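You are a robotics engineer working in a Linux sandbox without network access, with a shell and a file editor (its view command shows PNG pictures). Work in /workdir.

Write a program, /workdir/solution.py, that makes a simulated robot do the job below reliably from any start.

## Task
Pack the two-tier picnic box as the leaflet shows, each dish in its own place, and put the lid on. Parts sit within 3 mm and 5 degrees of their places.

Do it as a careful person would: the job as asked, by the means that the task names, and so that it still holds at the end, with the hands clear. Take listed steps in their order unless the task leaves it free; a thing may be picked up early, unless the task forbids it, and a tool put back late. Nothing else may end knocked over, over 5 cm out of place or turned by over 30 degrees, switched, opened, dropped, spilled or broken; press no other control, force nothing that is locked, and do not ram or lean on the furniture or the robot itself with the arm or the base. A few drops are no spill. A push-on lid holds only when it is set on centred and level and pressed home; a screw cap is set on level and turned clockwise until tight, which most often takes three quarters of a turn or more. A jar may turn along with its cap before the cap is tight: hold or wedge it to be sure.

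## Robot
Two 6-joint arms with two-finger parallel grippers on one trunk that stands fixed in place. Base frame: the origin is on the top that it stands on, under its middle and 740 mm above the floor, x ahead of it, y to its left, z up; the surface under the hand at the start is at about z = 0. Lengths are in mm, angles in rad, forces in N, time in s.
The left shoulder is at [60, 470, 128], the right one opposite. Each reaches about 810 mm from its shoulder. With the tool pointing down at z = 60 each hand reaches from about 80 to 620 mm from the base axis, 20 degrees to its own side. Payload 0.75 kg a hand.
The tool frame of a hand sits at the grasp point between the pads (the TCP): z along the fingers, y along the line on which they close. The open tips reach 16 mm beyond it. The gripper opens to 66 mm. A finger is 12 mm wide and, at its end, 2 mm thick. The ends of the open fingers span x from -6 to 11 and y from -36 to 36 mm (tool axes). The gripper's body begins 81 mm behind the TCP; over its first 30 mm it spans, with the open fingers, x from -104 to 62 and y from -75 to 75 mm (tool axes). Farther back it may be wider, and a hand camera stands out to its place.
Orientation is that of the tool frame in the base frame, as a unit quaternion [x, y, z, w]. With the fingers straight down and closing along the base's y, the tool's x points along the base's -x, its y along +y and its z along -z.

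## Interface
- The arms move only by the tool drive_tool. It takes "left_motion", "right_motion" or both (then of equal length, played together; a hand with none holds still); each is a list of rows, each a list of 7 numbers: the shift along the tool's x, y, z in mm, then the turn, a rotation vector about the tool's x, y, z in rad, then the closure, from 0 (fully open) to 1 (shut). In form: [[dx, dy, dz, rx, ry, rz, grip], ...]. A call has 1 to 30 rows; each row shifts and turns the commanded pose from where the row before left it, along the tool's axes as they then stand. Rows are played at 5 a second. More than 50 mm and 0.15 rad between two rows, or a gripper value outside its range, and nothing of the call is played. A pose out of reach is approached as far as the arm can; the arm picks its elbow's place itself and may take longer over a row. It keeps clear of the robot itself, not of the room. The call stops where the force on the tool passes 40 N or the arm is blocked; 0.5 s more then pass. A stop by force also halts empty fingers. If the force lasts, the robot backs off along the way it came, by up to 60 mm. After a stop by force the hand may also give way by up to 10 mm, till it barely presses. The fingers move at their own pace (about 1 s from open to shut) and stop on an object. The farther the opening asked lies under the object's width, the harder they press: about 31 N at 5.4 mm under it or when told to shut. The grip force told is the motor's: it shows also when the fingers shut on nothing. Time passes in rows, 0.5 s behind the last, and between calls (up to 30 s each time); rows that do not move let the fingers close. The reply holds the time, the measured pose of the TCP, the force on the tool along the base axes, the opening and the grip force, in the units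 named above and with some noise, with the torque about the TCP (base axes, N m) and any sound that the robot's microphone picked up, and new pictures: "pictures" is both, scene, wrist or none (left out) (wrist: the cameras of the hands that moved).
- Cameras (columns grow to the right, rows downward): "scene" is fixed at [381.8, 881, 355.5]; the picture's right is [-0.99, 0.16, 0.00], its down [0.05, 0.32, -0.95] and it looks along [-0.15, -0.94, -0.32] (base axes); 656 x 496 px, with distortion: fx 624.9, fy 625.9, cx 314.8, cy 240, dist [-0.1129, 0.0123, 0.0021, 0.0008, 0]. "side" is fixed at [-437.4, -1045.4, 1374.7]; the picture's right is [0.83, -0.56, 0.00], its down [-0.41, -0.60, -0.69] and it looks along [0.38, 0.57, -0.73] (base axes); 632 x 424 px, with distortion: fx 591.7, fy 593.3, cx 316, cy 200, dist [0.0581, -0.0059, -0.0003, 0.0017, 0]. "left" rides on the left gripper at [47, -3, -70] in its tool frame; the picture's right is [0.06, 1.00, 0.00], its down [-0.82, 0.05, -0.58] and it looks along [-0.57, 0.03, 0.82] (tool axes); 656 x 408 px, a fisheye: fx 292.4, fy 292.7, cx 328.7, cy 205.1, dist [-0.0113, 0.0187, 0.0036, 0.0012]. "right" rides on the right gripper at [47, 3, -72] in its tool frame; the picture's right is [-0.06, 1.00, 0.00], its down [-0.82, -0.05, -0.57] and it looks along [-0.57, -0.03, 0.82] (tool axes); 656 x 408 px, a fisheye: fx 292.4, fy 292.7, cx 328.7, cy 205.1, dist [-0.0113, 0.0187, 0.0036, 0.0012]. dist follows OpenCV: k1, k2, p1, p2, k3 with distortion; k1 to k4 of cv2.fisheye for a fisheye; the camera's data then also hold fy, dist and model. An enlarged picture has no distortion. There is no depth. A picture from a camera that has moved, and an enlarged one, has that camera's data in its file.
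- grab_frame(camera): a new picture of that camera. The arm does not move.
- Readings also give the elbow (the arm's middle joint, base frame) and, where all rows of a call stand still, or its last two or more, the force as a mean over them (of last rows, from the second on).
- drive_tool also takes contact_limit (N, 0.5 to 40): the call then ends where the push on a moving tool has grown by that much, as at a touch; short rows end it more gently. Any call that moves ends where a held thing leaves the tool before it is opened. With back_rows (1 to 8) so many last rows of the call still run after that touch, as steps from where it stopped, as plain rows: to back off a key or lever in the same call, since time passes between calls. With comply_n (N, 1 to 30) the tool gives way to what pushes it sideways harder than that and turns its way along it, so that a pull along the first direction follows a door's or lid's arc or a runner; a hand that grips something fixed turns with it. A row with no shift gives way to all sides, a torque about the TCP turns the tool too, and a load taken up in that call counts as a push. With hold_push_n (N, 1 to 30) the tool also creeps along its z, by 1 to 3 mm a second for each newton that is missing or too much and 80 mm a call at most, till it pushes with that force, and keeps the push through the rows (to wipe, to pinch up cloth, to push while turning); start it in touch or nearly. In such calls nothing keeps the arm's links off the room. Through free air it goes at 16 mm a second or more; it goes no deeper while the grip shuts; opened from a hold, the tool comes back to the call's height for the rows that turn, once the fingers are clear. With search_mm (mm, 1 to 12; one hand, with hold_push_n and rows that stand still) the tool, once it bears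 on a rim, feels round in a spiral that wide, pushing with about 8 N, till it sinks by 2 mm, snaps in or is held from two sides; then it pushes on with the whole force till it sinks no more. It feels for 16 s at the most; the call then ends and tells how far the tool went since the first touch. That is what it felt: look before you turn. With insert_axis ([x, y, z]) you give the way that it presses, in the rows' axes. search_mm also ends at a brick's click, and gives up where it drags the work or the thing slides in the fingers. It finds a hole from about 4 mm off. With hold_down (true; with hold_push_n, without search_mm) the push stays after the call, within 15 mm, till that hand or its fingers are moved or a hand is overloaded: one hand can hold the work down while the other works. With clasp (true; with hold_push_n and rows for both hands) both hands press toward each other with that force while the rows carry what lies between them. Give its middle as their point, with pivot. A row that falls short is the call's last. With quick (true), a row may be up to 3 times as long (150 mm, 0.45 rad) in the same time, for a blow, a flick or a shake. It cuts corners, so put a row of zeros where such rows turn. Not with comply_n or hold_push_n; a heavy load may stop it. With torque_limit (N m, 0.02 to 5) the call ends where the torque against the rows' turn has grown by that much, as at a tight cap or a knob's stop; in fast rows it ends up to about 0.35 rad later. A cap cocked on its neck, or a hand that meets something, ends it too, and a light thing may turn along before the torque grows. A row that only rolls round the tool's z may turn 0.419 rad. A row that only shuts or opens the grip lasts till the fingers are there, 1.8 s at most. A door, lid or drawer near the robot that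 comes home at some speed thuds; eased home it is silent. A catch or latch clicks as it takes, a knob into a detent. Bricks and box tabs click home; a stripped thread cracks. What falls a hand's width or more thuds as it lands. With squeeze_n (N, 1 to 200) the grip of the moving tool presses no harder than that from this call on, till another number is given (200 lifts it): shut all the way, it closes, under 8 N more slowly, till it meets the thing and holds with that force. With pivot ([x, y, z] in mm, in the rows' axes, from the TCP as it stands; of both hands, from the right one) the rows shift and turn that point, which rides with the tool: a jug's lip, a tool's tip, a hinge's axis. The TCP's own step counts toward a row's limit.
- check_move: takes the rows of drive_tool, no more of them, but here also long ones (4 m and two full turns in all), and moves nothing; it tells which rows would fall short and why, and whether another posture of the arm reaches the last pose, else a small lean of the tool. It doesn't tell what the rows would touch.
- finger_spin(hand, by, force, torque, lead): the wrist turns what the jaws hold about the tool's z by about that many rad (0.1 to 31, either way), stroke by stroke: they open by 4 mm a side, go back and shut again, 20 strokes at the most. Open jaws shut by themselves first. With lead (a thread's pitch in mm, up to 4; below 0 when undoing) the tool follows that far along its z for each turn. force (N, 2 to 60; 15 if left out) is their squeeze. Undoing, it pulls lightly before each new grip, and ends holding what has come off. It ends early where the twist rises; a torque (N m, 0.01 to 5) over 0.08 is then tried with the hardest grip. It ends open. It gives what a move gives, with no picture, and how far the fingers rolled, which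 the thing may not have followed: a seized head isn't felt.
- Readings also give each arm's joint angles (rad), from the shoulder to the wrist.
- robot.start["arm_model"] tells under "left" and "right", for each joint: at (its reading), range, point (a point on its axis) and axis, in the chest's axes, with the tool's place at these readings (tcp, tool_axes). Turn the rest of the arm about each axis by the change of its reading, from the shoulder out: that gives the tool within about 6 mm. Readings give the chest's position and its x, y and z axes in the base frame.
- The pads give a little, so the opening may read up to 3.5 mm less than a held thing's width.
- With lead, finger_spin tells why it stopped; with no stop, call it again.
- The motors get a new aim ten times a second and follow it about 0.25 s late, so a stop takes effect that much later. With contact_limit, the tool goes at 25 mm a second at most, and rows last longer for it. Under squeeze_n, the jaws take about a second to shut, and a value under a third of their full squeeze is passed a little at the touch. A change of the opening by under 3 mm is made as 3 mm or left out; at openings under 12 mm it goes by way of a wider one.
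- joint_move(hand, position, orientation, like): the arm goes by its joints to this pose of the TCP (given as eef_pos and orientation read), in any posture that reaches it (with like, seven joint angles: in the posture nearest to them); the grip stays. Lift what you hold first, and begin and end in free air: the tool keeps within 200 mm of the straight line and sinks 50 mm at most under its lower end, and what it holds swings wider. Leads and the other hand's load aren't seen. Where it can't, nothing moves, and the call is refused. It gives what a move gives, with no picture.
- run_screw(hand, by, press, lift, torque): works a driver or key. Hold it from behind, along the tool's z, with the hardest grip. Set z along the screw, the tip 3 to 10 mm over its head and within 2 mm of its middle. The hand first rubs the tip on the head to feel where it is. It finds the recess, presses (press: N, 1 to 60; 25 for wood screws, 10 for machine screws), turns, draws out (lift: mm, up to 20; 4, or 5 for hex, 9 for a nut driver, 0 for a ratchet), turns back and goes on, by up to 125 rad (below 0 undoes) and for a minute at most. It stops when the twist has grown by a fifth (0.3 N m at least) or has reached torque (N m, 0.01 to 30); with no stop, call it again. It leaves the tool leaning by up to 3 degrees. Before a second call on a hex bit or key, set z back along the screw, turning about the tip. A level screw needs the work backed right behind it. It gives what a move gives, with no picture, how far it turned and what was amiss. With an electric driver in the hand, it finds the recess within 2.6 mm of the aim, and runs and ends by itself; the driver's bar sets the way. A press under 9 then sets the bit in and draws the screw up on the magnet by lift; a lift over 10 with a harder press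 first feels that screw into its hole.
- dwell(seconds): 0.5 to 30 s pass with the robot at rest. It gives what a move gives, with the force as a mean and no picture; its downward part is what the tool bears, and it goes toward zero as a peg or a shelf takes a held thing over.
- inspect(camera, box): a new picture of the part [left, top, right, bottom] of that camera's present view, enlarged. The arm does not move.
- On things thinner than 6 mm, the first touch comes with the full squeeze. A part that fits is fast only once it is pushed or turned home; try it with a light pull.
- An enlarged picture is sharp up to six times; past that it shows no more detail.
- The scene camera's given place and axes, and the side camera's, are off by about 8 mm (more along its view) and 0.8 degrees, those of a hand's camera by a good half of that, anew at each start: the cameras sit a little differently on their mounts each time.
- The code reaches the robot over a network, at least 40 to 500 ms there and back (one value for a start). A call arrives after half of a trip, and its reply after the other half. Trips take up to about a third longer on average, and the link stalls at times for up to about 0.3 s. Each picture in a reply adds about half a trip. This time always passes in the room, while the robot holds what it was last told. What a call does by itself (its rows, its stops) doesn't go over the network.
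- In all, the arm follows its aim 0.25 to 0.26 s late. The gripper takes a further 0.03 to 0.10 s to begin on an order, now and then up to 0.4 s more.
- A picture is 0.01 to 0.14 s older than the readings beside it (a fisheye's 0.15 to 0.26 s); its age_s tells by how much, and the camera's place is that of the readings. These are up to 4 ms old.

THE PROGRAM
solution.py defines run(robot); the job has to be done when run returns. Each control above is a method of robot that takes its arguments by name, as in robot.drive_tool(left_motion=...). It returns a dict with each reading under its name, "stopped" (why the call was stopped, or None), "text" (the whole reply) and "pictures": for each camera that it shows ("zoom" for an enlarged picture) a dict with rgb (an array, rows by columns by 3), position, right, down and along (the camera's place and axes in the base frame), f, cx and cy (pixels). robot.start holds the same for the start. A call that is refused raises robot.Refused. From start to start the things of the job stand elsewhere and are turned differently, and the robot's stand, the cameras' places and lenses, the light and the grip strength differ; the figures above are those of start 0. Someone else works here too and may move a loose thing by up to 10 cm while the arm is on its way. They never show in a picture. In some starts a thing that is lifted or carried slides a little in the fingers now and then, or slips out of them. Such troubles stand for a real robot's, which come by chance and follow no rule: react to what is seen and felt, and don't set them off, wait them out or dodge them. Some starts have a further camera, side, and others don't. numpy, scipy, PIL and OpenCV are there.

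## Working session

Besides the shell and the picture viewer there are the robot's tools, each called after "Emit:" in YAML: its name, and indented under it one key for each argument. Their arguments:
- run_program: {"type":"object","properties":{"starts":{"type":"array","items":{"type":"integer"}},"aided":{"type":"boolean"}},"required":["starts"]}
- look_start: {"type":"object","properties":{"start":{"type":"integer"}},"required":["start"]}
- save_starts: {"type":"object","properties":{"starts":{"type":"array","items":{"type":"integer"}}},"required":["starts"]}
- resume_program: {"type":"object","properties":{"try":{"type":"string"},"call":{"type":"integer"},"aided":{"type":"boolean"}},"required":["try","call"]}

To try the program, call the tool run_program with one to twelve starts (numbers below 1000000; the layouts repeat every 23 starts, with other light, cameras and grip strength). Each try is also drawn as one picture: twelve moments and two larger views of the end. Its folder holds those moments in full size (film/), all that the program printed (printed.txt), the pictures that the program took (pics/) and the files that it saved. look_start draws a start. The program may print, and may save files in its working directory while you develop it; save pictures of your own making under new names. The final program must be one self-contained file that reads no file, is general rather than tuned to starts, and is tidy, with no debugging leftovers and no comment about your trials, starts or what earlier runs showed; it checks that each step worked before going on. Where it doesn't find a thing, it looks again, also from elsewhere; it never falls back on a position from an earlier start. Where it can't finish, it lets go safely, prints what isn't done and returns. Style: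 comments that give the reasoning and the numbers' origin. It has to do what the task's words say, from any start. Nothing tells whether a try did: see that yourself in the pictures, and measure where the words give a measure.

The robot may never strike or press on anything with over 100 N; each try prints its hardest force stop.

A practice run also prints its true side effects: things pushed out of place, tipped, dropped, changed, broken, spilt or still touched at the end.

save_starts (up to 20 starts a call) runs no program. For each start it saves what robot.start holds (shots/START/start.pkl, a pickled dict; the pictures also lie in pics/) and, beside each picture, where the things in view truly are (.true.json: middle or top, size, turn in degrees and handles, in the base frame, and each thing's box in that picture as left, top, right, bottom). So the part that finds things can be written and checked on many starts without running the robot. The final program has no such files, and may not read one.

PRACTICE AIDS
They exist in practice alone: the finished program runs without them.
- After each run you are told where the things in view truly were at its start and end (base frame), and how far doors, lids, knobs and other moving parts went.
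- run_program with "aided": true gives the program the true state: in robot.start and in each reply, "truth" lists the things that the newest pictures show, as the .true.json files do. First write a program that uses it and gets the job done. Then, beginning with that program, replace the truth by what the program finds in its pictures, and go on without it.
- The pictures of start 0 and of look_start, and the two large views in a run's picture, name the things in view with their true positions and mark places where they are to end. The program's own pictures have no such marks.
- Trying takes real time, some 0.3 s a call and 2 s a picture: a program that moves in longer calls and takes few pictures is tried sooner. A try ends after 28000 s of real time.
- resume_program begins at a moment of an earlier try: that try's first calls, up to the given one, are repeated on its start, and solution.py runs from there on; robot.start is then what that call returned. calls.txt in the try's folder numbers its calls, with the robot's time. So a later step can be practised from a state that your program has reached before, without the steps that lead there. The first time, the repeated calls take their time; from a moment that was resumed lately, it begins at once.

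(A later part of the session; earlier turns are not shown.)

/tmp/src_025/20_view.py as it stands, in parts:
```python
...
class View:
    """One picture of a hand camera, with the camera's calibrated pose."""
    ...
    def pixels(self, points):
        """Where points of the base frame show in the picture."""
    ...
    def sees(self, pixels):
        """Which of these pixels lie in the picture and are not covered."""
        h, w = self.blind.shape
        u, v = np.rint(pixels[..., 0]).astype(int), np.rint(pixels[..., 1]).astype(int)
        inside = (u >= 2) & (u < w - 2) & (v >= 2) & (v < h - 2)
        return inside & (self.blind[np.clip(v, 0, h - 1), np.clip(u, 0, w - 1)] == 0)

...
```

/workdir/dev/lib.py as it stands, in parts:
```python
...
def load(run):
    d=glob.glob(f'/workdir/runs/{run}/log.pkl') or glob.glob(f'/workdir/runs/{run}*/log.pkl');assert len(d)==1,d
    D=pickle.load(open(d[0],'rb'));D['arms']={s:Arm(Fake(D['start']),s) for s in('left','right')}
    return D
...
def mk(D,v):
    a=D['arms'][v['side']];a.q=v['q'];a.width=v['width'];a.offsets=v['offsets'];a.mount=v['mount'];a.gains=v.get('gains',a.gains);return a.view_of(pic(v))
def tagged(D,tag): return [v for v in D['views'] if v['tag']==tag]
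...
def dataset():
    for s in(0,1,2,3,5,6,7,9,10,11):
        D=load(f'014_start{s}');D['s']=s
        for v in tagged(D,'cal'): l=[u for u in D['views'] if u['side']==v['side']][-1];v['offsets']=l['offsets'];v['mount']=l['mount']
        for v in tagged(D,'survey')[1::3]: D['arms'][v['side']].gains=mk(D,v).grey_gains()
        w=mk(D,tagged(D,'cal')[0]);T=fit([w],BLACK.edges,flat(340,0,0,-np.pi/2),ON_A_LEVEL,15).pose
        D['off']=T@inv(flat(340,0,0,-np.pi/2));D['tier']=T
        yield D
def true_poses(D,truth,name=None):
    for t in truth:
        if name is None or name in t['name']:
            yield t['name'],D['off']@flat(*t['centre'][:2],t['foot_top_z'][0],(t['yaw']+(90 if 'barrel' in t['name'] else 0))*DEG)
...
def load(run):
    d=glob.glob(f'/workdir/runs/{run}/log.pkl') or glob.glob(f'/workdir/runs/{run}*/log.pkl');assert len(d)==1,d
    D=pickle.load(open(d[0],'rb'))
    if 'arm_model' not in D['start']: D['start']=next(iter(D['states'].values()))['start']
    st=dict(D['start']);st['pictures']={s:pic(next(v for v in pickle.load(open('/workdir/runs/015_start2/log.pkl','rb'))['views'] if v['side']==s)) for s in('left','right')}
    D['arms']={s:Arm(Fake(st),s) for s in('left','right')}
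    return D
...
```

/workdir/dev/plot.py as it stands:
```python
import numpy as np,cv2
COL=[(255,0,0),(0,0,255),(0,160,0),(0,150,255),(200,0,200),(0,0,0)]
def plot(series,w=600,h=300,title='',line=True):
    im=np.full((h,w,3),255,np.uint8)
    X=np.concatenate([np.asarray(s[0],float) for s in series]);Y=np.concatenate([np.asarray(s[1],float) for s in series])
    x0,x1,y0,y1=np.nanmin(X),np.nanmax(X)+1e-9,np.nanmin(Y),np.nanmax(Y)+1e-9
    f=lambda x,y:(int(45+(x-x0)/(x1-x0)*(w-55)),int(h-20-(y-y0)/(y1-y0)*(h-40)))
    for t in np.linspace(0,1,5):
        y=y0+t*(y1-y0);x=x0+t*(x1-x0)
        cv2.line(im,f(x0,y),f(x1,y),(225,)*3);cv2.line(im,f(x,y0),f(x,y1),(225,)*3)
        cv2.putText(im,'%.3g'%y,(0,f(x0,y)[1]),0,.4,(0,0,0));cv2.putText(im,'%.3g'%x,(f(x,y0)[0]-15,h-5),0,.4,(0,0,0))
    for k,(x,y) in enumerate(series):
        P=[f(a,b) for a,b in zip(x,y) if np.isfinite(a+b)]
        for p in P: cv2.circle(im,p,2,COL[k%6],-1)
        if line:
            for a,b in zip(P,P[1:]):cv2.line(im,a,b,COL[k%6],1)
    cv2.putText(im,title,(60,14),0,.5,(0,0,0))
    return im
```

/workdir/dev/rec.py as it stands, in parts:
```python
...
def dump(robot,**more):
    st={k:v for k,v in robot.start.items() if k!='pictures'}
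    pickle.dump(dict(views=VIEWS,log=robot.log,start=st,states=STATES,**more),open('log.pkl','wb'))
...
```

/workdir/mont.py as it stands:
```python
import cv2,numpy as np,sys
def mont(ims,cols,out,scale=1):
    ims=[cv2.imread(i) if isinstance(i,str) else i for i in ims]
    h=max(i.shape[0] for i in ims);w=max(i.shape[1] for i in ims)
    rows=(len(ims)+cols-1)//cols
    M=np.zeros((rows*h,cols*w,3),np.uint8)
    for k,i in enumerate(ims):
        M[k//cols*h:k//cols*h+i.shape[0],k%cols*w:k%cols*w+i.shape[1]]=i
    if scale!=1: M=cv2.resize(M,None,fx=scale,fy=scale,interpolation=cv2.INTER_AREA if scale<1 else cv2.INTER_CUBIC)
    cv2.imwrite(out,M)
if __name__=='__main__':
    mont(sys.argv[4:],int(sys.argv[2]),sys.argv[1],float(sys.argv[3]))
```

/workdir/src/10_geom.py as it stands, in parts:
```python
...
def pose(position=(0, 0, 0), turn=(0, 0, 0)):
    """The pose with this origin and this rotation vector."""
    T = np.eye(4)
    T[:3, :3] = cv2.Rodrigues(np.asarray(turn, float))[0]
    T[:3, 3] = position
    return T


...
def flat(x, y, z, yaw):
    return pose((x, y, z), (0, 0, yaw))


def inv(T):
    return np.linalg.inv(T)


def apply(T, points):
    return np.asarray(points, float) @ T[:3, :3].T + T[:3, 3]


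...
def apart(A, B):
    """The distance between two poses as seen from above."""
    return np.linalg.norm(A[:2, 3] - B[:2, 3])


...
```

```bash
cd /workdir && cat src/80_pack*
```

```text
# ---------------------------------------------------------------------------
# Packing
# ---------------------------------------------------------------------------

BOX_AHEAD = (340, 0)    # about where the bottom tier stands, in front of the robot
# Where the hand cameras hover to survey the table, for each arm. The first
# ones cover where the things usually wait; the others are for looking again.
SURVEY = {"right": [(185, 0), (135, -280), (290, -340), (370, -260), (300, -470), (240, -140), (90, -110), (420, -380)],
          "left": [(360, 290), (150, 260), (240, 140), (410, 190), (350, 450), (70, 200)]}
# Further to the right in the box than this, the left arm cannot get its fingers down.
LEFT_ARM_UP_TO = 40


class Packer:
    """What is known of the table, and the steps of the job."""

    def __init__(self, robot):
        self.arms = self.left, self.right = Arm(robot, "left"), Arm(robot, "right")
        self.kinds = {self.left: [BARREL, ROLL, LID],
                      self.right: [LONG_GOLD, SHORT_GOLD, GREEN, POTATO, CARROT, BLACK_BEAN, GREEN_BEAN, RED]}
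        self.tier, self.box = BLACK, flat(*BOX_AHEAD, 0, -np.pi / 2)     # the top tier and its pose
        self.first_box = self.box       # where the bottom tier stood before it was touched
        self.packed = []    # (kind, pose in the top tier's frame)
        self.loose = []     # (kind, pose), as last seen
        self.top = BLACK.top
        self.to_pack = [kind for kinds in self.kinds.values() for kind in kinds for _ in range(kind.number)]

    def other(self, arm):
        return self.left if arm is self.right else self.right

    @property
    def rim(self):
        return self.box[2, 3] + self.tier.top

    @property
    def safe_height(self):
        """Where an empty hand clears everything, by 25 mm."""
        return max(self.top, RED.top) + 16 + 25

    def in_box(self, T):
        return np.all(np.abs(apply(inv(self.box), T[:3, 3])[:2]) < np.array(INNER) / 2)

    def park_pose(self, arm):
        return shift(230, arm.sign * 400, 280) @ hand(0)

    def park(self, arm):
        if apart(arm.tool, self.park_pose(arm)) > 40:
            arm.travel(self.park_pose(arm), self.safe_height)

    # -- looking --------------------------------------------------------------

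    def calibrate(self):
        """Find the bottom tier and, by it, the errors of both arms."""
        for arm in self.arms:
            arm.synchronise(self.park_pose(arm))
        for _ in range(3):
            sightings = []
            for arm in self.arms:
                sightings.append(sight_tier(arm, self.box[:2, 3]))
                self.park(arm)
            if any(sightings):
                self.box, disagreement = solve_calibration(self.arms, sum(sightings, []))
                note("calibrated", twist(self.box)[[0, 1, 5]], round(disagreement, 2), [len(s) for s in sightings])  #D
                # Four views leave an arm's twelve errors doubly determined.
                if min(map(len, sightings)) >= 4 and disagreement < 2.5:
                    self.first_box = self.box
                    return
        raise Trouble("the black tier is not to be seen well enough")

    def take_stock(self):
        """Note where the things wait; each is an obstacle while another is taken."""
        for arm in self.arms:
            for spot in SURVEY[arm.side]:
                if any(map(self.missing, self.kinds[arm])):
                    self.survey(arm, spot, self.kinds[arm])
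            self.park(arm)
        for kind, T in self.loose: note("  seen", kind.name, against_truth(self, kind, T))  #D

    def survey(self, arm, spot, kinds, height=340):
        """Note the things of these kinds that show on the table round a spot."""
        # The camera is straight above it; the lean keeps the fingers out of the picture's middle.
        arm.travel(arm.within_reach(aim_camera((*spot, 0), 0, height, 90 * DEG, -15 * DEG)), self.safe_height)
        view = arm.look()
        if np.all(arm.gains == 1):
            arm.gains = view.grey_gains()
            view = arm.look()
        view.cover(apply(self.box, self.tier.corners()))
        for kind in filter(self.missing, kinds):
            if kind is SHORT_GOLD and self.missing(LONG_GOLD):
                continue    # a part of the long divider would pass for it
            fits = find(view, kind, kind.level, np.add(spot, (30, 0)), 200, count=kind.number + 2)
            for found in sorted(fits, key=lambda found: -found.share):
                if self.missing(kind) and all(apart(found.pose, T) > 30 for _, T in self.loose):
                    self.loose.append((kind, found.pose))

    def missing(self, kind):
        return self.to_pack.count(kind) > sum(k is kind for k, _ in self.loose)

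    def forget(self, kind, T):
        self.loose = [(k, S) for k, S in self.loose if k is not kind or (kind.number > 1 and apart(S, T) > 25)]

    def remember(self, kind, T):
        self.forget(kind, T)
        self.loose.append((kind, T))

    def refit_box(self, view):
        """The top tier's pose as this view has it."""
        found = fit([view], self.tier.edges, self.box, (3, 3, 1, 0.004, 0.004, 0.02))
        note("    box", found.count, round(found.share, 2), off(self.box, found.pose))  #D
        if found.count < 20 or found.share < 0.5:
            raise Trouble(f"the {self.tier.name} is not where it was")
        return found.pose

    def sight(self, arm, kind, guess):
        """The pose of a thing that should be below the open hand, at about the guess."""
        view = arm.look()
        if self.in_box(guess) and not kind.is_cover:
            self.box = self.refit_box(view)
        found = kind.locate(view, guess)
        if found is None:
            raise Trouble("it is not where it was")
        note("    sight", found.count, round(found.share, 2), against_truth(self, kind, found.pose))  #D
        return found.pose

    def look_into_box(self, arm):
        """A view of the box from above, in which it is found again even if someone has moved it."""
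        self.park(self.other(arm))
        T = aim_camera((*self.box[:2, 3], self.rim), -arm.sign * 55 * DEG, 225, 62 * DEG)
        arm.travel(arm.within_reach(T), self.safe_height)
        view = arm.look()
        for found in find(view, self.tier, self.box[2, 3], self.box[:2, 3], 120, count=1):
            note("    box from above", found.count, round(found.share, 2), off(self.box, self.tier.like(found.pose, self.box)))  #D
            if apart(found.pose, self.box) > 20:
                self.first_box = self.tier.like(levelled(found.pose, 0), self.box)
            self.box = self.tier.like(found.pose, self.box)
        return view

    def is_stray(self, kind, T):
        """Whether a thing has room at T in the box; if not, walls or packed things have passed for it."""
        core = apply(T, kind.corners()[::2] * 0.6)
        return (all(self.in_box(shift(*point)) for point in core)
                and all(gaps_to(core, self.box @ S, k.body).min() > 0 for k, S in self.packed))

    def seek(self, arm, kind, place, last):
        """The pose of an unpacked thing of this kind; last, if given, is where one was lost from sight."""
        if last is not None:
            self.forget(kind, last)
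            view = self.look_into_box(arm)
            for found in find(view, kind, (self.box @ place)[2, 3], self.box[:2, 3], 90, count=8):
                if self.is_stray(kind, found.pose):
                    return found.pose
            self.survey(arm, last[:2, 3] - (30, 0), self.kinds[arm], 300)
        for spot in SURVEY[arm.side]:
            if all(k is not kind for k, _ in self.loose):
                self.park(self.other(arm))
                self.survey(arm, spot, [kind])
        known = [T for k, T in self.loose if k is kind]
        if not known:
            raise Trouble("it is not to be seen")
        return min(known, key=lambda T: apart(T, self.box))

    # -- taking and leaving -----------------------------------------------------

    def site(self, kind, T):
        around = [(self.tier, self.box)] + [(k, self.box @ S) for k, S in self.packed]
        around += [(k, S) for k, S in self.loose if k is not kind or apart(S, T) > 25]
        lift = self.rim + 10 - T[2, 3] if self.in_box(T) else 40
        return Site(T, around, lift, self.first_box[0, 3] + LEAFLET_BEHIND)

    def approach(self, arm, kind, where, goal):
        """Bring the open hand over a thing, looking again until it is where the hand expects it."""
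        self.park(self.other(arm))
        arm.grip(66)
        for _ in range(3):
            plan = plan_carry(arm, kind, self.site(kind, where), self.site(kind, goal))
            note("  plan", kind.name, round(plan.cost, 1), plan.dbg, round(yaw_of(plan.start) / DEG), round(yaw_of(plan.goal) / DEG))  #D
            arm.travel(shift(z=plan.lifts[0]) @ plan.start @ plan.grasp, self.safe_height)
            where = self.sight(arm, kind, plan.start)
            if not self.in_box(where):
                self.forget(kind, plan.start)
                self.remember(kind, where)
            if apart(where, plan.start) < 6 and kind.angle_between(where, plan.start) < 6 * DEG:
                plan.start = where
                return plan
        raise Trouble("it does not stay put")

    def take(self, arm, kind, plan):
        """Grasp the thing below the hand and lift it clear."""
        grasp = plan.start @ plan.grasp
        arm.grip(plan.openings[0])
        arm.settle(shift(z=plan.lifts[0]) @ grasp, 1.6, 6)
        arm.move(grasp, pace=8)
        arm.settle(grasp, 1.3, 1.6)
        note("    at grasp", np.round(arm.miss(grasp), 2))  #D
        if max(arm.miss(grasp)) > 4:
            raise Trouble("the fingers met something on their way round it")
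        arm.grip(0, kind.squeeze)
        note("    width", arm.width, arm.reply[arm.side + "_gripper_force"])  #D
        if not arm.holds(kind):
            raise Trouble("the fingers did not close on it")
        # The fingers centre the thing between them, but leave it as it stood otherwise.
        held = inv(arm.tool) @ plan.start
        held[1, 3] = inv(plan.grasp)[1, 3]
        arm.held = held
        arm.move(shift(z=plan.lifts[0]) @ arm.tool, pace=8)

    def bring(self, arm, T):
        """Carry the held thing to the pose T, over everything in between."""
        below = arm.tool[2, 3] - (arm.tool @ arm.held)[2, 3]
        arm.travel(T @ inv(arm.held), max(self.top, RED.top) + 12 + below, pace=25)

    def put(self, arm, *poses, **options):
        """Move the held thing along straight lines through these poses."""
        arm.move(*(T @ inv(arm.held) for T in poses), **options)

    def let_go(self, arm, opening, lift):
        """Open the fingers, draw them straight up, and open them fully."""
        arm.grip(opening)
        arm.held = None
        arm.move(arm.within_reach(shift(z=lift) @ arm.tool), pace=8)
        arm.grip(66)

    def back_off(self, arm, kind, plan):
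        """Free the hand after a trouble; returns where to look for the thing."""
        last = plan.start
        if arm.held is not None:
            try:
                if arm.still_holds(kind):
                    self.bring(arm, shift(z=plan.lifts[0]) @ plan.start)
                    self.aim(arm, kind, shift(z=plan.lifts[0]) @ plan.start)
                    self.put(arm, shift(z=-1.5) @ plan.start, pace=5, free=False)
            except Trouble:
                # There is no way back: it goes straight down, until a touch stops the arm.
                with suppress(Trouble):
                    if arm.still_holds(kind):
                        self.put(arm, levelled(arm.tool @ arm.held, 0), pace=5, free=False, contact_limit=6)
            last = arm.tool @ arm.held
        self.let_go(arm, max(arm.width + 2, min(plan.openings)), max(self.safe_height - arm.tool[2, 3], 0))
        return last

    # -- dishes -----------------------------------------------------------------

    def set_dish(self, arm, kind, plan):
        """Set the held dish down; returns where it is seen to stand."""
        place, lift = inv(self.box) @ plan.goal, plan.lifts[1]
        self.bring(arm, shift(z=lift) @ plan.goal)
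        if not arm.holds(kind):
            raise Trouble("it has left the fingers")
        view = arm.look()
        # The fingers hide nothing of what is between them.
        found = fit([view.uncovered()], kind.held_edges, arm.tool @ arm.held, kind.play)
        note("    in hand", found.count, round(found.share, 2), off(arm.tool @ arm.held, found.pose), against_truth(self, kind, found.pose))  #D
        arm.held = inv(arm.tool) @ found.pose
        view.cover(apply(found.pose, kind.corners()))
        self.box = self.refit_box(view)
        goal = self.box @ place @ inv(arm.held)
        arm.settle(shift(z=lift) @ goal, 1.6, 5)
        arm.move(shift(z=3) @ goal, pace=6)
        arm.settle(shift(z=3) @ goal, 1, 2)
        arm.move(shift(z=-1.5) @ goal, pace=2, free=False)
        note("    down", off(self.box @ place, arm.tool @ arm.held))  #D
        self.let_go(arm, plan.openings[1], lift)
        return self.sight(arm, kind, self.box @ place)

    # -- parts that fit closely ---------------------------------------------------

    def post(self, eye, kind):
        """Set the idle hand's camera where it sees the box past the other hand, and measure the box.

        The camera then stays still, so its errors drop out of what it tells of a part against the box.
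        """
        heading = -(110 if kind.is_cover else 45) * eye.sign
        # With this lean the box shows above the camera's own fingers.
        T = aim_camera((*self.box[:2, 3], self.rim + 10), heading * DEG, 330, 42 * DEG, 36 * DEG)
        if apart(eye.tool, T) > 20:
            eye.travel(T, self.safe_height)
        self.box = self.refit_box(self.close_view(eye))

    def close_view(self, eye):
        corners = apply(self.box, self.tier.corners())[1::2]
        view = eye.look_closely(np.vstack([corners - (0, 0, 15), corners + (0, 0, 70)]))
        self.other(eye).hide_in(view)
        return view

    def watch(self, arm, kind):
        """Have the other hand's camera tell how the part lies in the fingers; returns its pose."""
        guess = arm.tool @ arm.held
        found = fit([self.close_view(self.other(arm))], kind.edges, guess, kind.play, slack=8)
        note("    watch", found.count, round(found.share, 2), "vs guess", off(guess, found.pose), "in box", off(self.box, found.pose), against_truth(self, kind, found.pose))  #D
        if found.count < 30 or found.share < 0.4:
            raise Trouble("it does not lie in the fingers as it should")
        arm.held = inv(arm.tool) @ found.pose
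        return found.pose

    def aim(self, arm, kind, T, pace=4):
        """Move the held part to T, and correct that until all its corners are there."""
        self.put(arm, T, pace=pace)
        arm.settle(T @ inv(arm.held), 1.4, 2, apply(arm.held, kind.corners()[::2]))

    def enter_divider(self, arm, kind, place):
        """Lower the held divider into its slots; returns whether it went home."""
        at_rim = shift(z=self.tier.top - self.tier.floor) @ place
        self.bring(arm, shift(z=14) @ self.box @ at_rim)
        self.post(self.other(arm), kind)
        self.watch(arm, kind)
        # It is only 1 mm shorter than the room for it. So its far end dips in
        # first, 4 mm short of the wall, and slides up to that; then the near end fits.
        at_rim, slope = self.box @ at_rim, pose(turn=(0, 12 / kind.length, 0))
        self.aim(arm, kind, at_rim @ shift(x=-4, z=10) @ slope)
        self.aim(arm, kind, at_rim @ shift(x=-4, z=1) @ slope)
        self.put(arm, at_rim @ shift(x=1.2, z=1) @ slope, at_rim @ shift(x=1.2, z=-7), pace=1.5, free=False)
        if kind.highest_corner(self.watch(arm, kind), at_rim) > -2:
            return False
        # If an end rubs, it swings and wedges. Short strokes show that before much force builds up.
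        for height in (28, 17, 7, -3):
            self.put(arm, shift(z=height) @ self.box @ place, pace=3, free=False)
            note("    down", off(self.box @ place, arm.tool @ arm.held), arm.reply[arm.side + "_wrist_force"])  #D
            if kind.highest_corner(arm.tool @ arm.held, self.box @ place) > height + 6.5:
                return False
        if kind is SHORT_GOLD:
            # The empty tier is light and has given way to the dividers; it is drawn back.
            self.aim(arm, kind, self.first_box @ place)
        return True

    def enter_cover(self, arm, kind, place):
        """Lower the red tier or the lid into the rim below; returns whether it went home."""
        # It waits to one side while the box is measured, since it hides the rim afterwards.
        self.bring(arm, shift(y=arm.sign * 140, z=30) @ self.box @ place)
        self.post(self.other(arm), kind)
        goal = self.box @ place
        self.put(arm, shift(z=30) @ goal, shift(z=FOOT + 12) @ goal)
        self.watch(arm, kind)
        # Its foot has a chamfer of 2 mm, which guides it from there.
        self.aim(arm, kind, shift(z=FOOT + 4) @ goal)
        for _ in range(2):      # should a side stick on the chamfer, the second push steers it in
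            self.put(arm, shift(z=-3) @ goal, pace=2, free=False)
            note("    down", off(goal, arm.tool @ arm.held), arm.reply[arm.side + "_wrist_force"])  #D
            if kind.highest_corner(self.watch(arm, kind), goal) < FOOT - 2:
                return True
        return False

    def set_part(self, arm, kind, plan):
        """Seat the held divider, tier or lid; returns where it is seen to lie."""
        place = inv(self.box) @ plan.goal
        enter = self.enter_cover if kind.is_cover else self.enter_divider
        if not any(enter(arm, kind, place) for _ in range(5)):
            raise Trouble("it does not go home")
        guess = arm.tool @ arm.held
        self.let_go(arm, kind.width + 10, 60)
        views, doubt = [self.close_view(self.other(arm))], kind.play
        if not kind.is_cover:
            # From the side alone its height cannot be told from its distance, so both
            # cameras look. Lengthwise the walls leave it no choice.
            views.append(arm.look())
            self.box = self.refit_box(views[0])
            views[1].pose = self.box @ inv(self.refit_box(views[1])) @ views[1].pose
            guess, doubt = self.box @ place, (0.05, 3, 4, 0.02, 0.04, 0.02)
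        found = fit(views, kind.edges, guess, doubt)
        note("    seen", found.count, round(found.share, 2), off(self.box @ place, found.pose), against_truth(self, kind, found.pose))  #D
        if found.count < 30 or found.share < 0.4:
            raise Trouble("it is not where it was put")
        return found.pose

    # -- the job --------------------------------------------------------------------

    def is_home(self, kind, T, place, tolerance):
        """Whether a thing at T is in its place; the tolerance is that of a dish, in mm."""
        goal = self.box @ place
        if isinstance(kind, Dish):
            return apart(T, goal) < tolerance and kind.angle_between(T, goal) < 3 * DEG
        # A part that has gone down cannot be off sideways: the box has given way instead.
        return apart(T, goal) < 4 and kind.highest_corner(T, goal) < 3

    def move_to_place(self, arm, kind, place, where=None, slack=0.0):
        """Take a thing to its place in the top tier's frame, trying again after any trouble."""
        last, aim = None, place
        # Of the 3 mm allowed, about 1 is left for what the cameras miss by.
        for tolerance in np.linspace(1.6, 2.6, 9) + slack:
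            plan = None
            try:
                where = self.seek(arm, kind, place, last) if where is None else where
                plan = self.approach(arm, kind, where, self.box @ aim)
                self.take(arm, kind, plan)
                self.forget(kind, plan.start)
                where = (self.set_dish if isinstance(kind, Dish) else self.set_part)(arm, kind, plan)
                note("  result", off(self.box @ place, kind.like(where, self.box @ place)))  #D
                if self.is_home(kind, where, place, tolerance):
                    return where
                if isinstance(kind, Dish):
                    # About half of a small miss comes again in the next try.
                    miss = (inv(self.box) @ where - place)[:2, 3]
                    aim = shift(*np.clip(-miss / 2, -1.2, 1.2)) @ aim
            except Trouble as trouble:
                print(f"{kind.name}: {trouble}")
                note("  TROUBLE", trouble)  #D
                last, where = where if plan is None else self.back_off(arm, kind, plan), None
        raise Trouble(f"the {kind.name} is not in its place")

    def placer(self, kind, place):
        """The arm that can set this thing in this place."""
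        return self.left if kind in self.kinds[self.left] and place[0, 3] < LEFT_ARM_UP_TO else self.right

    def pack(self, kind, place):
        """Pack one thing."""
        TAG[0] = kind.name  #D
        arm, where = self.placer(kind, place), None
        if kind not in self.kinds[arm]:
            # The other arm fetches it and leaves it in the middle of its row, which is still empty.
            where = self.move_to_place(self.other(arm), kind, shift(x=-place[0, 3]) @ place, slack=3)
        where = self.move_to_place(arm, kind, place, where)
        self.to_pack.remove(kind)
        self.packed.append((kind, place))
        if kind is RED:
            self.tier, self.packed = RED, []
            self.box = RED.like(levelled(where, BLACK.top - FOOT), self.box)
        self.top = max(self.top, where[2, 3] + kind.corners()[:, 2].max())
        save_state(self, f"{kind.name} {self.to_pack.count(kind)}")  #D

    def check_dishes(self, cover):
        """Look at the dishes once more before the cover goes on, and put right any that was nudged."""
        TAG[0] = "check"  #D
        view = self.look_into_box(self.placer(cover, np.eye(4)))
        for kind, place in [entry for entry in self.packed if isinstance(entry[0], Dish)]:
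            found = kind.locate(view, self.box @ place)
            note("  check", kind.name, found and (round(found.share, 2), off(self.box @ place, kind.like(found.pose, self.box @ place)), against_truth(self, kind, found.pose)))  #D
            if found is None or not self.is_home(kind, found.pose, place, 2.8):
                self.packed = [entry for entry in self.packed if entry[1] is not place]
                self.move_to_place(self.placer(kind, place), kind, place, found.pose if found else self.box @ place)
                self.packed.append((kind, place))
```

```bash
cd /workdir && for f in dev/rec.py dev/e15.py dev/go.py dev/ed.py dev/lib.py dev/show.py dev/sum.py dev/n.sh dev/c.py; do echo "=== $f"; cat $f; done; ls runs
```

```text
=== dev/rec.py


import pickle, time, os, traceback
np.set_printoptions(suppress=True,linewidth=220,precision=1,legacy='1.25')
class Rec:
    """dev: logs calls"""
    def __init__(s,robot):
        s._r=robot;s.start=robot.start;s.Refused=robot.Refused;s.log=[];s.n=0
        s.note(robot.start);ROBOT[:]=[s]
    def note(s,r):
        s.last_truth=r.get('truth') or getattr(s,'last_truth',None)
    def __getattr__(s,name):
        def f(**k):
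            r=getattr(s._r,name)(**k);s.n+=1;s.note(r)
            s.log.append((s.n,name,k,{a:b for a,b in r.items() if a not in('pictures','arm_model')}))
            return r
        return f
VIEWS=[];TAG=[''];ROBOT=[];NOTES=[]
def note(*a):
    line=f"[{ROBOT[0].n},v{len(VIEWS)-1}] "+' '.join(str(x) for x in a);NOTES.append(line)
    with open('notes.txt','a') as f: f.write(line+'\n')
def off(A,B):
    t=twist(inv(A)@B);return np.r_[t[:3],t[3:]/DEG].round(1)
def true_pose(P,kind,T):
    best=None
    for t in ROBOT[0].last_truth or []:
        if t['name']==kind.name or(kind is LID and 'lid' in t['name']):
            G=P.first_box@inv(flat(340,0,0,-np.pi/2))@flat(*t['centre'][:2],t['centre'][2]-t['size'][2]/2 if kind is not BARREL else t['centre'][2]-15.5,(t['yaw']+(90 if kind is BARREL else 0))*DEG)
            if best is None or apart(G,T)<apart(best[0],T): best=(G,t)
    return best
def against_truth(P,kind,T):
    b=true_pose(P,kind,T)
    if b is None: return T[:3,3].round(0)
    return 'err'+str(np.r_[T[:3,3]-b[0][:3,3],0 if kind.is_round else wrap(yaw_of(T)-yaw_of(b[0]),np.pi)/DEG].round(1))+(f" tilt {b[1].get('tilt')}" if b[1].get('tilt') else '')
_view_of=Arm.view_of
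def _logged_view_of(arm,picture):
    view=_view_of(arm,picture)
    if not hasattr(arm,'last_view'): return view
    p=dict(picture);p['rgb']=cv2.imencode('.png',p['rgb'])[1]
    view.index=len(VIEWS)
    VIEWS.append(dict(tag=TAG[0],side=arm.side,picture=p,pose=view.pose,q=view.q,stated=view.stated,tool=view.tool,width=arm.width,call=arm.robot.n,truth=arm.robot.last_truth,offsets=arm.offsets,mount=arm.mount,gains=arm.gains,held=arm.held,box=PACKER[0].box if PACKER else None))
    return view
Arm.view_of=_logged_view_of
PACKER=[];STATES={};BLANK=None
def snap(arm,tag,box=None):
    TAG[0]=tag
    return arm.view_of(arm.robot.grab_frame(camera=arm.side)['pictures'][arm.side] if box is None else arm.robot.inspect(camera=arm.side,box=[int(b) for b in box])['pictures']['zoom'])
def zoom(arm,tag,point,half):
    v=snap(arm,tag+'/wide');u=v.pixels(point);u=np.clip(u,half,[655-half,407-half])
    return snap(arm,tag,[u[0]-half,u[1]-half,u[0]+half,u[1]+half])
ALLK={k.name:k for k in(BLACK,RED,LONG_GOLD,SHORT_GOLD,GREEN,POTATO,CARROT,BLACK_BEAN,GREEN_BEAN,ROLL,BARREL,LID)}
def save_state(P,label):
    enc=lambda L:[(k.name,T) for k,T in L]
    STATES[label]=dict(n=ROBOT[0].n,start={**P.start0,'pictures':{s:{**P.start0['pictures'][s],'rgb':BLANK} for s in('left','right')}},arms={a.side:{k:v for k,v in a.__dict__.items() if k in('offsets','mount','gains','closure','held','direction','drift','command')} for a in(P.left,P.right)},
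        packer={k:v for k,v in P.__dict__.items() if isinstance(v,(np.ndarray,float,int))},tier=P.tier.name,packed=enc(P.packed),loose=enc(P.loose),to_pack=[k.name for k in P.to_pack])
    STATES[label]=pickle.loads(pickle.dumps(STATES[label]));note('STATE',label,ROBOT[0].n)
def load_state(robot,run,label):
    S=pickle.load(open(f'/workdir/runs/{run}/log.pkl','rb'))['states'][label];now=robot.start
    S['start'].setdefault('pictures',{s:dict(next(v['picture'] for v in pickle.load(open(f'/workdir/runs/{run}/log.pkl','rb'))['views'] if v['side']==s)) for s in('left','right')})
    for p in S['start']['pictures'].values(): p['rgb']=np.zeros((408,656,3),np.uint8)
    robot.start=S['start'];P=Packer(robot);P.start0=S['start'];robot.n=S['n']
    for a in(P.left,P.right):
        a.__dict__.update(S['arms'][a.side]);a.take_in(now);a.look()
    P.__dict__.update(S['packer']);P.tier=ALLK[S['tier']];P.packed=[(ALLK[k],T) for k,T in S['packed']];P.loose=[(ALLK[k],T) for k,T in S['loose']]
    P.to_pack=[ALLK[k] for k in S['to_pack']];PACKER[:]=[P];STATES['from']=S;return P
def new_packer(robot):
    P=Packer(robot);P.start0=robot.start;PACKER[:]=[P];return P
def dump(robot,**more):
    st={k:v for k,v in robot.start.items() if k!='pictures'}
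    pickle.dump(dict(views=VIEWS,log=robot.log,start=st,states=STATES,**more),open('log.pkl','wb'))
real_run=run
def run(robot):
    robot=Rec(robot)
    try: body(robot)
    except Exception: note(traceback.format_exc());print(traceback.format_exc()[-600:])
    finally: dump(robot)
=== dev/e15.py
def body(robot): real_run(robot)
=== dev/go.py
def steps():
    for contents,cover in LEAFLET:
        for c in contents: yield c
        yield (cover,)
def go(P,first=0,last=99):
    for c in list(steps())[first:last]:
        k=c[0]
        if len(c)==1: P.check_dishes(k);P.pack(k,shift(z=P.tier.top-FOOT))
        else: P.pack(k,flat(c[1],c[2],P.tier.floor,c[3]*DEG))
=== dev/ed.py
def sub(f,a,b):
    f='/workdir/src/'+f;s=open(f).read();assert s.count(a)==1,(f,a,s.count(a));open(f,'w').write(s.replace(a,b))
def between(f,a,b,new):
    f='/workdir/src/'+f;s=open(f).read();i=s.index(a);j=s.index(b,i) if b else len(s);open(f,'w').write(s[:i]+new+s[j:])
=== dev/lib.py
import sys,glob,pickle
sys.path.insert(0,'/workdir');sys.path.insert(0,'/workdir/dev')
for f in sorted(glob.glob('/workdir/src/[1-9]*.py')): exec(compile(open(f).read(),f,'exec'))
from mont import mont
from plot import plot
np.set_printoptions(suppress=True,linewidth=220,precision=2)
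class Fake:
    def __init__(s,start): s.start=start
def load(run):
    d=glob.glob(f'/workdir/runs/{run}/log.pkl') or glob.glob(f'/workdir/runs/{run}*/log.pkl');assert len(d)==1,d
    D=pickle.load(open(d[0],'rb'));D['arms']={s:Arm(Fake(D['start']),s) for s in('left','right')}
    return D
def pic(v):
    p=dict(v['picture']);p['rgb']=cv2.imdecode(p['rgb'],1);return p
def bgr(v): return pic(v)['rgb'][...,::-1].copy()
def mk(D,v):
    a=D['arms'][v['side']];a.q=v['q'];a.width=v['width'];a.offsets=v['offsets'];a.mount=v['mount'];a.gains=v.get('gains',a.gains);return a.view_of(pic(v))
def tagged(D,tag): return [v for v in D['views'] if v['tag']==tag]
def dots(im,uv,col=(255,0,0),k=1,r=1):
    for u in np.reshape(uv,(-1,2)):
        if abs(u).max()<3000: cv2.circle(im,tuple(((u+.5)*k-.5).round().astype(int).tolist()),r,col,-1)
    return im

def dataset():
    for s in(0,1,2,3,5,6,7,9,10,11):
        D=load(f'014_start{s}');D['s']=s
        for v in tagged(D,'cal'): l=[u for u in D['views'] if u['side']==v['side']][-1];v['offsets']=l['offsets'];v['mount']=l['mount']
        for v in tagged(D,'survey')[1::3]: D['arms'][v['side']].gains=mk(D,v).grey_gains()
        w=mk(D,tagged(D,'cal')[0]);T=fit([w],BLACK.edges,flat(340,0,0,-np.pi/2),ON_A_LEVEL,15).pose
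        D['off']=T@inv(flat(340,0,0,-np.pi/2));D['tier']=T
        yield D
def true_poses(D,truth,name=None):
    for t in truth:
        if name is None or name in t['name']:
            yield t['name'],D['off']@flat(*t['centre'][:2],t['foot_top_z'][0],(t['yaw']+(90 if 'barrel' in t['name'] else 0))*DEG)
def overlay(w,im,model,T,k=3,half=None,reach=3,centre=None):
    im=cv2.resize(im,None,fx=k,fy=k,interpolation=cv2.INTER_CUBIC);U=[]
    for e in model(apply(inv(T),w.pose[:3,3])):
        f,n,iv,ok=e.find(w,T,reach);u=w.pixels(apply(T,e.points));good=ok&(np.abs(((f-u)*n).sum(1))<1)
        dots(im,u[good],(0,255,0),k);dots(im,u[~good&iv],(255,0,0),k);dots(im,f[ok&~good],(0,255,255),k);U.append(u)
    if half:
        c=(np.vstack(U).mean(0) if centre is None else np.array(centre))*k;im=cv2.getRectSubPix(im,tuple(int(2*h*k) for h in np.broadcast_to(half,2)),tuple(map(float,c)))
    return im

class _R:
    def rays(self, pixels):
        """The directions, in the base frame, in which these pixels look."""
        xy = (np.asarray(pixels, float) - self.centre) / self.focal
        depth = np.ones(xy.shape[:-1])
        if self.fisheye is not None:
            bent = np.linalg.norm(xy, axis=-1) + 1e-9
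            theta = bent
            for _ in range(6):
                theta = bent / self._bend(theta)
            depth = bent / np.tan(theta)
        return unit(np.concatenate([xy, depth[..., None]], -1)) @ self.pose[:3, :3].T

    def on_level(self, pixels, z):
        """The points at height z that show at these pixels."""
        d = self.rays(pixels)
        return self.pose[:3, 3] + d * ((z - self.pose[2, 3]) / d[..., 2])[..., None]

View.rays=_R.rays;View.on_level=_R.on_level
def note(*a): print(*a)
def off(A,B):
    t=twist(inv(A)@B);return np.r_[t[:3],t[3:]/DEG].round(1)
def load(run):
    d=glob.glob(f'/workdir/runs/{run}/log.pkl') or glob.glob(f'/workdir/runs/{run}*/log.pkl');assert len(d)==1,d
    D=pickle.load(open(d[0],'rb'))
    if 'arm_model' not in D['start']: D['start']=next(iter(D['states'].values()))['start']
    st=dict(D['start']);st['pictures']={s:pic(next(v for v in pickle.load(open('/workdir/runs/015_start2/log.pkl','rb'))['views'] if v['side']==s)) for s in('left','right')}
    D['arms']={s:Arm(Fake(st),s) for s in('left','right')}
    return D
def scores(view,kind,z,centre,half,count=3):
    """dev: search with scores"""
    got=[];orig=kind.pattern
    def pat(mean): r=orig(mean);got.append(np.nan_to_num(r));return r
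    kind.pattern=pat;K=kind.least_score;kind.least_score=0.01
    try: G=search(view,kind,z,centre,half,count=count)
    finally: del kind.pattern;kind.least_score=K
    S=np.max(got,0);n=S.shape[0]//2
    return [(round(float(S[int(round((g[0,3]-centre[0])/2))+n,int(round((g[1,3]-centre[1])/2))+n]),2),g) for g in G]
=== dev/show.py
exec(open('dev/lib.py').read())
D=load(sys.argv[1]);V=D['views'];ids=[int(i) for i in sys.argv[4:]]
ims=[cv2.putText(bgr(V[i]),str(i),(5,25),0,.8,(255,255,0),2) for i in ids]
mont(ims,int(sys.argv[2]),'v/a.png',float(sys.argv[3]))
=== dev/sum.py
import sys,glob,re,pickle,numpy as np
def judge(T):
    g=lambda n:[t for t in T if n in t['name']]
    L,S=g('long gold')[0],g('short gold')[0];c=(np.array(L['centre'][:2])+S['centre'][:2])/2;a=np.radians(L['yaw']%180-180)
    out=f"box {c} {np.degrees(a):.0f};";worst=0
    def err(t,x,y,z,c,a):
        e=np.array(t['centre'])-(c[0]+x*np.cos(a)-y*np.sin(a),c[1]+x*np.sin(a)+y*np.cos(a),z);return np.linalg.norm(e)
    E=[err(L,0,0,24,c,a),err(S,0,0,24,c,a)]+[err(g(n)[0],x,y,22,c,a) for n,x,y in(('potato',-47.5,37.5),('carrot',47.5,37.5),('black bean',-47.5,-37.5),('green bean',47.5,-37.5))]+[err(g('red')[0],0,0,75,c,a)]
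    R=g('red')[0];c=R['centre'];a=np.radians(R['yaw']%180-180)
    E+=[err(g('green div')[0],0,0,76,c,a)]+[min(err(t,x,-37.5,72,c,a) for t in g('barrel')) for x in(58,0,-58)]+[min(err(t,x,37.5,71,c,a) for t in g('roll')) for x in(66,22,-22,-66)]+[err(g('lid')[0],0,0,119,c,a)]
    return out+' '.join(f'{e:.1f}' for e in E)+f" | barrel yaw {[int(t['yaw']) for t in g('barrel')]} tilts {[t['tilt'] for t in T if t.get('tilt')]}"
for d in sorted(glob.glob(f'runs/{sys.argv[1]}*')):
    print('==',d);out='';N=open(d+'/notes.txt').read().split('\n')
    for l in N:
        b=l.split('] ',1)[-1].strip()
        if b.startswith('calibrated'): out+=re.sub(' +',' ',b)+'\n'
        if b.startswith('plan'): out+='p'
        if b.startswith('box') and 0: out+='.'
        if b.startswith('result'): v=[float(x) for x in re.findall(r'-?\d+\.?\d*',b)];out+=f'({v[0]:g},{v[1]:g},{v[2]:g})'
        if b.startswith('watch'): out+='w'
        if b.startswith('unsettled'): out+='u'
        if b.startswith('TROUBLE'): out+=f' !{l.split(",")[0][1:]}:{b[8:60]}! '
        if b.startswith('STATE') and 'ready' not in b: out+=' '+''.join(w[0] for w in b.split()[1:-2]).upper()+b.split()[-1]+'; '
    print(out[:1500])
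    try:
        D=pickle.load(open(d+'/log.pkl','rb'));T={}
        for t in [x[3]['truth'] for x in D['log'] if x[3].get('truth')]:
            for n in {a['name'] for a in t}:
                same=[a for a in t if a['name']==n]
                if len(same)>=len(T.get(n,[])): T[n]=same
        if T: print(judge(sum(T.values(),[])))
    except Exception as e: print(repr(e))
    try:
        last={}
        for n,name,k,r in D['log']:
            for t in r.get('truth') or []:
                if t.get('tilt',0)>8 and abs(last.get(t['name'],0)-t['tilt'])>8: last[t['name']]=t['tilt'];print('  tilted',n,t['name'],t['centre'],t['tilt'])
    except Exception as e: print(repr(e))
    C=[re.sub(r'np.float64|array| +(?=[ \]])|(?<=\[) +','',l.split('check ')[1]) for l in N if '  check' in l]
    E=np.array([[float(x) for x in re.findall(r'-?\d+\.?\d*',c.split('err')[1])][:2] for c in C if 'err' in c])
    if len(C): print('  check errs',np.hypot(*E.T).round(1),[c for c in C if 'None' in c])
=== dev/n.sh
#!/bin/sh
# n.sh run from to : notes between call numbers
awk -v a=$2 -v b=$3 '{split(substr($1,2),x,",");if(x[1]+0>=a&&x[1]+0<=b)print}' runs/$1/notes.txt | sed -E 's/ +/ /g;s/\[ /[/g;s/ \]/]/g;s/array//' | cut -c1-170
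=== dev/c.py
import sys,pickle,numpy as np
np.set_printoptions(suppress=True,precision=1,linewidth=200)
D=pickle.load(open(f'/workdir/runs/{sys.argv[1]}/log.pkl','rb'))
for n,name,k,r in D['log']:
    if int(sys.argv[2])<=n<=int(sys.argv[3]) and 'time' in r:
        s='left' if 'left_motion' in k or k.get('hand')=='left' or k.get('camera')=='left' else 'right'
        rows=k.get(s+'_motion');t=r['text'].split('time:')[0].strip()[:400]
        print(n,name,s,len(rows) if rows else '',round(r['time'],1),np.array(r[s+'_eef_pos']),'F',np.array(r[s+'_wrist_force']),'w',r[s+'_gripper_width'],r[s+'_gripper_force'],t if len(sys.argv)>4 or 'short' in t or r['stopped'] else '')
003_start2
004_start2
005_start5
006_start2
007_start0
007_start1
007_start3
008_start3
009_start3
010_start3
010_start8
011_start4
012_start4
013_start4
014_start0
014_start1
014_start10
014_start11
014_start2
014_start3
014_start5
014_start6
014_start7
014_start9
015_start2
016_start2
017_start2
018_start2
019_start2
020_start2
021_start3
022_start3
023_start12
023_start3
024_start12
024_start13
024_start3
025_start13
025_start14
026_start14
027_start14
028_start15
028_start17
028_start21
028_start37
```

```bash
cd /workdir && cat > dev/t50.py <<'EOF'
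exec(open('dev/lib.py').read())
import itertools
def surveys():
    for D in dataset():
        for v in tagged(D,'survey'):
            if v['side']=='left': yield f"014_{D['s']}",D,v,[T for n,T in true_poses(D,D['start']['truth'],'roll')]
    for r in sorted(glob.glob('runs/02[3458]*')):
        try: D=load(r[5:])
        except Exception as e: print(r,e);continue
        if 'ready' not in D['states'] or not D['start'].get('truth'): continue
        n=D['states']['ready']['n'];fb=D['states']['ready']['packer']['first_box'];D['off']=fb@inv(flat(340,0,0,-np.pi/2))
        for v in D['views']:
            if v['side']=='left' and v['call']<=n and v['pose'][2,3]>300 and np.any(v['gains']!=1): yield r[5:],D,v,[T for n_,T in true_poses(D,D['start']['truth'],'roll')]
S=[]
for name,D,v,R in surveys():
    w=mk(D,v);S.append((name,w,R))
print(len(S));pickle.dump([(n,{k:x for k,x in w.__dict__.items() if k!='cues'},R) for n,w,R in S],open('/tmp/rollviews.pkl','wb'))
for n,w,R in S: print(n,w.pose[:3,3].round(),len(R))
EOF
python3 dev/t50.py 2>&1 | tail -70 | cut -c1-100 | paste - - -
```

```text
58	014_0 [266. 300. 348.] 4	014_0 [125. 301. 350.] 4
014_1 [273. 300. 338.] 4	014_1 [135. 300. 341.] 4	014_2 [268. 289. 340.] 4
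014_2 [132. 289. 338.] 4	014_3 [275. 298. 332.] 4	014_3 [135. 299. 329.] 4
014_5 [273. 295. 334.] 4	014_5 [134. 294. 335.] 4	014_6 [269. 301. 338.] 4
014_6 [130. 300. 338.] 4	014_7 [265. 297. 350.] 4	014_7 [125. 296. 349.] 4
014_9 [269. 296. 336.] 4	014_9 [132. 297. 333.] 4	014_10 [276. 296. 330.] 4
014_10 [140. 296. 330.] 4	014_11 [272. 296. 334.] 4	014_11 [131. 294. 333.] 4
023_start12 [353. 288. 343.] 4	023_start12 [148. 259. 346.] 4	023_start12 [236. 137. 340.] 4
023_start12 [399. 188. 336.] 4	023_start12 [348. 447. 339.] 4	023_start3 [364. 287. 330.] 4
023_start3 [154. 258. 332.] 4	023_start3 [244. 137. 331.] 4	024_start12 [353. 288. 343.] 4
024_start12 [148. 258. 346.] 4	024_start13 [356. 290. 335.] 4	024_start13 [146. 259. 334.] 4
024_start3 [364. 288. 331.] 4	024_start3 [155. 257. 333.] 4	024_start3 [245. 138. 332.] 4
025_start13 [356. 289. 336.] 4	025_start13 [146. 259. 335.] 4	025_start14 [358. 284. 350.] 4
025_start14 [148. 260. 349.] 4	025_start14 [241. 135. 351.] 4	025_start14 [401. 193. 345.] 4
025_start14 [351. 443. 350.] 4	028_start15 [358. 288. 338.] 4	028_start15 [148. 260. 337.] 4
028_start15 [238. 138. 338.] 4	028_start15 [402. 194. 335.] 4	028_start15 [348. 447. 336.] 4
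028_start15 [ 69. 200. 337.] 4	028_start17 [355. 289. 341.] 4	028_start17 [143. 257. 341.] 4
028_start17 [234. 137. 340.] 4	028_start17 [401. 193. 338.] 4	028_start17 [344. 448. 340.] 4
028_start21 [363. 288. 343.] 4	028_start21 [154. 258. 346.] 4	028_start21 [241. 135. 340.] 4
028_start37 [361. 283. 336.] 4	028_start37 [152. 253. 335.] 4	
```

```bash
cd /workdir && cat > dev/t51.py <<'EOF'
exec(open('dev/lib.py').read())
S=[]
for n,d,R in pickle.load(open('/tmp/rollviews.pkl','rb')):
    w=View.__new__(View);w.__dict__.update(d);w.cues={};S.append((n,w,R))
ims=[]
for n,w,R in S:
    for T in R:
        u=w.pixels(apply(T,(0,0,28)))
        if w.sees(u[None])[0] and apart(T,w.pose)<110 and len(ims)<60:
            ims.append(cv2.resize(cv2.getRectSubPix(w.rgb[...,::-1].copy(),(56,56),tuple(map(float,u))).clip(0,255).astype(np.uint8),None,fx=2,fy=2,interpolation=cv2.INTER_CUBIC))
mont(ims,10,'v/b.png',1)
# all true places of everything
import json
for s in sorted(glob.glob('shots/*/start.pkl'))[:1]: print(s)
P={}
for f in glob.glob('shots/*/pics/*scene*.true.json')+glob.glob('shots/*/pics/*side*.true.json'):
    J=json.load(open(f));J=J if isinstance(J,list) else J.get('things',J)
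    for t in J: P.setdefault(t['name'],[]).append(t['centre'][:2])
for k,v in P.items(): print(k,len(v),np.min(v,0),np.max(v,0))
EOF
python3 dev/t51.py
```

```text
shots/0/start.pkl
red tier 46 [ 338. -284.] [ 388. -223.]
black lid 46 [ 63. 210.] [169. 269.]
long gold divider 46 [127. -39.] [184.  37.]
short gold divider 46 [166. -44.] [223.  46.]
green divider 46 [ 87. -35.] [144.  30.]
black bean cup 46 [ 125. -170.] [ 256. -119.]
green bean cup 46 [  87. -330.] [ 225. -211.]
potato salad cup 46 [  86. -294.] [ 236. -124.]
carrot salad cup 46 [  78. -469.] [ 327. -303.]
rice barrel 138 [295. 180.] [353. 397.]
sushi roll 184 [373. 159.] [432. 421.]
```

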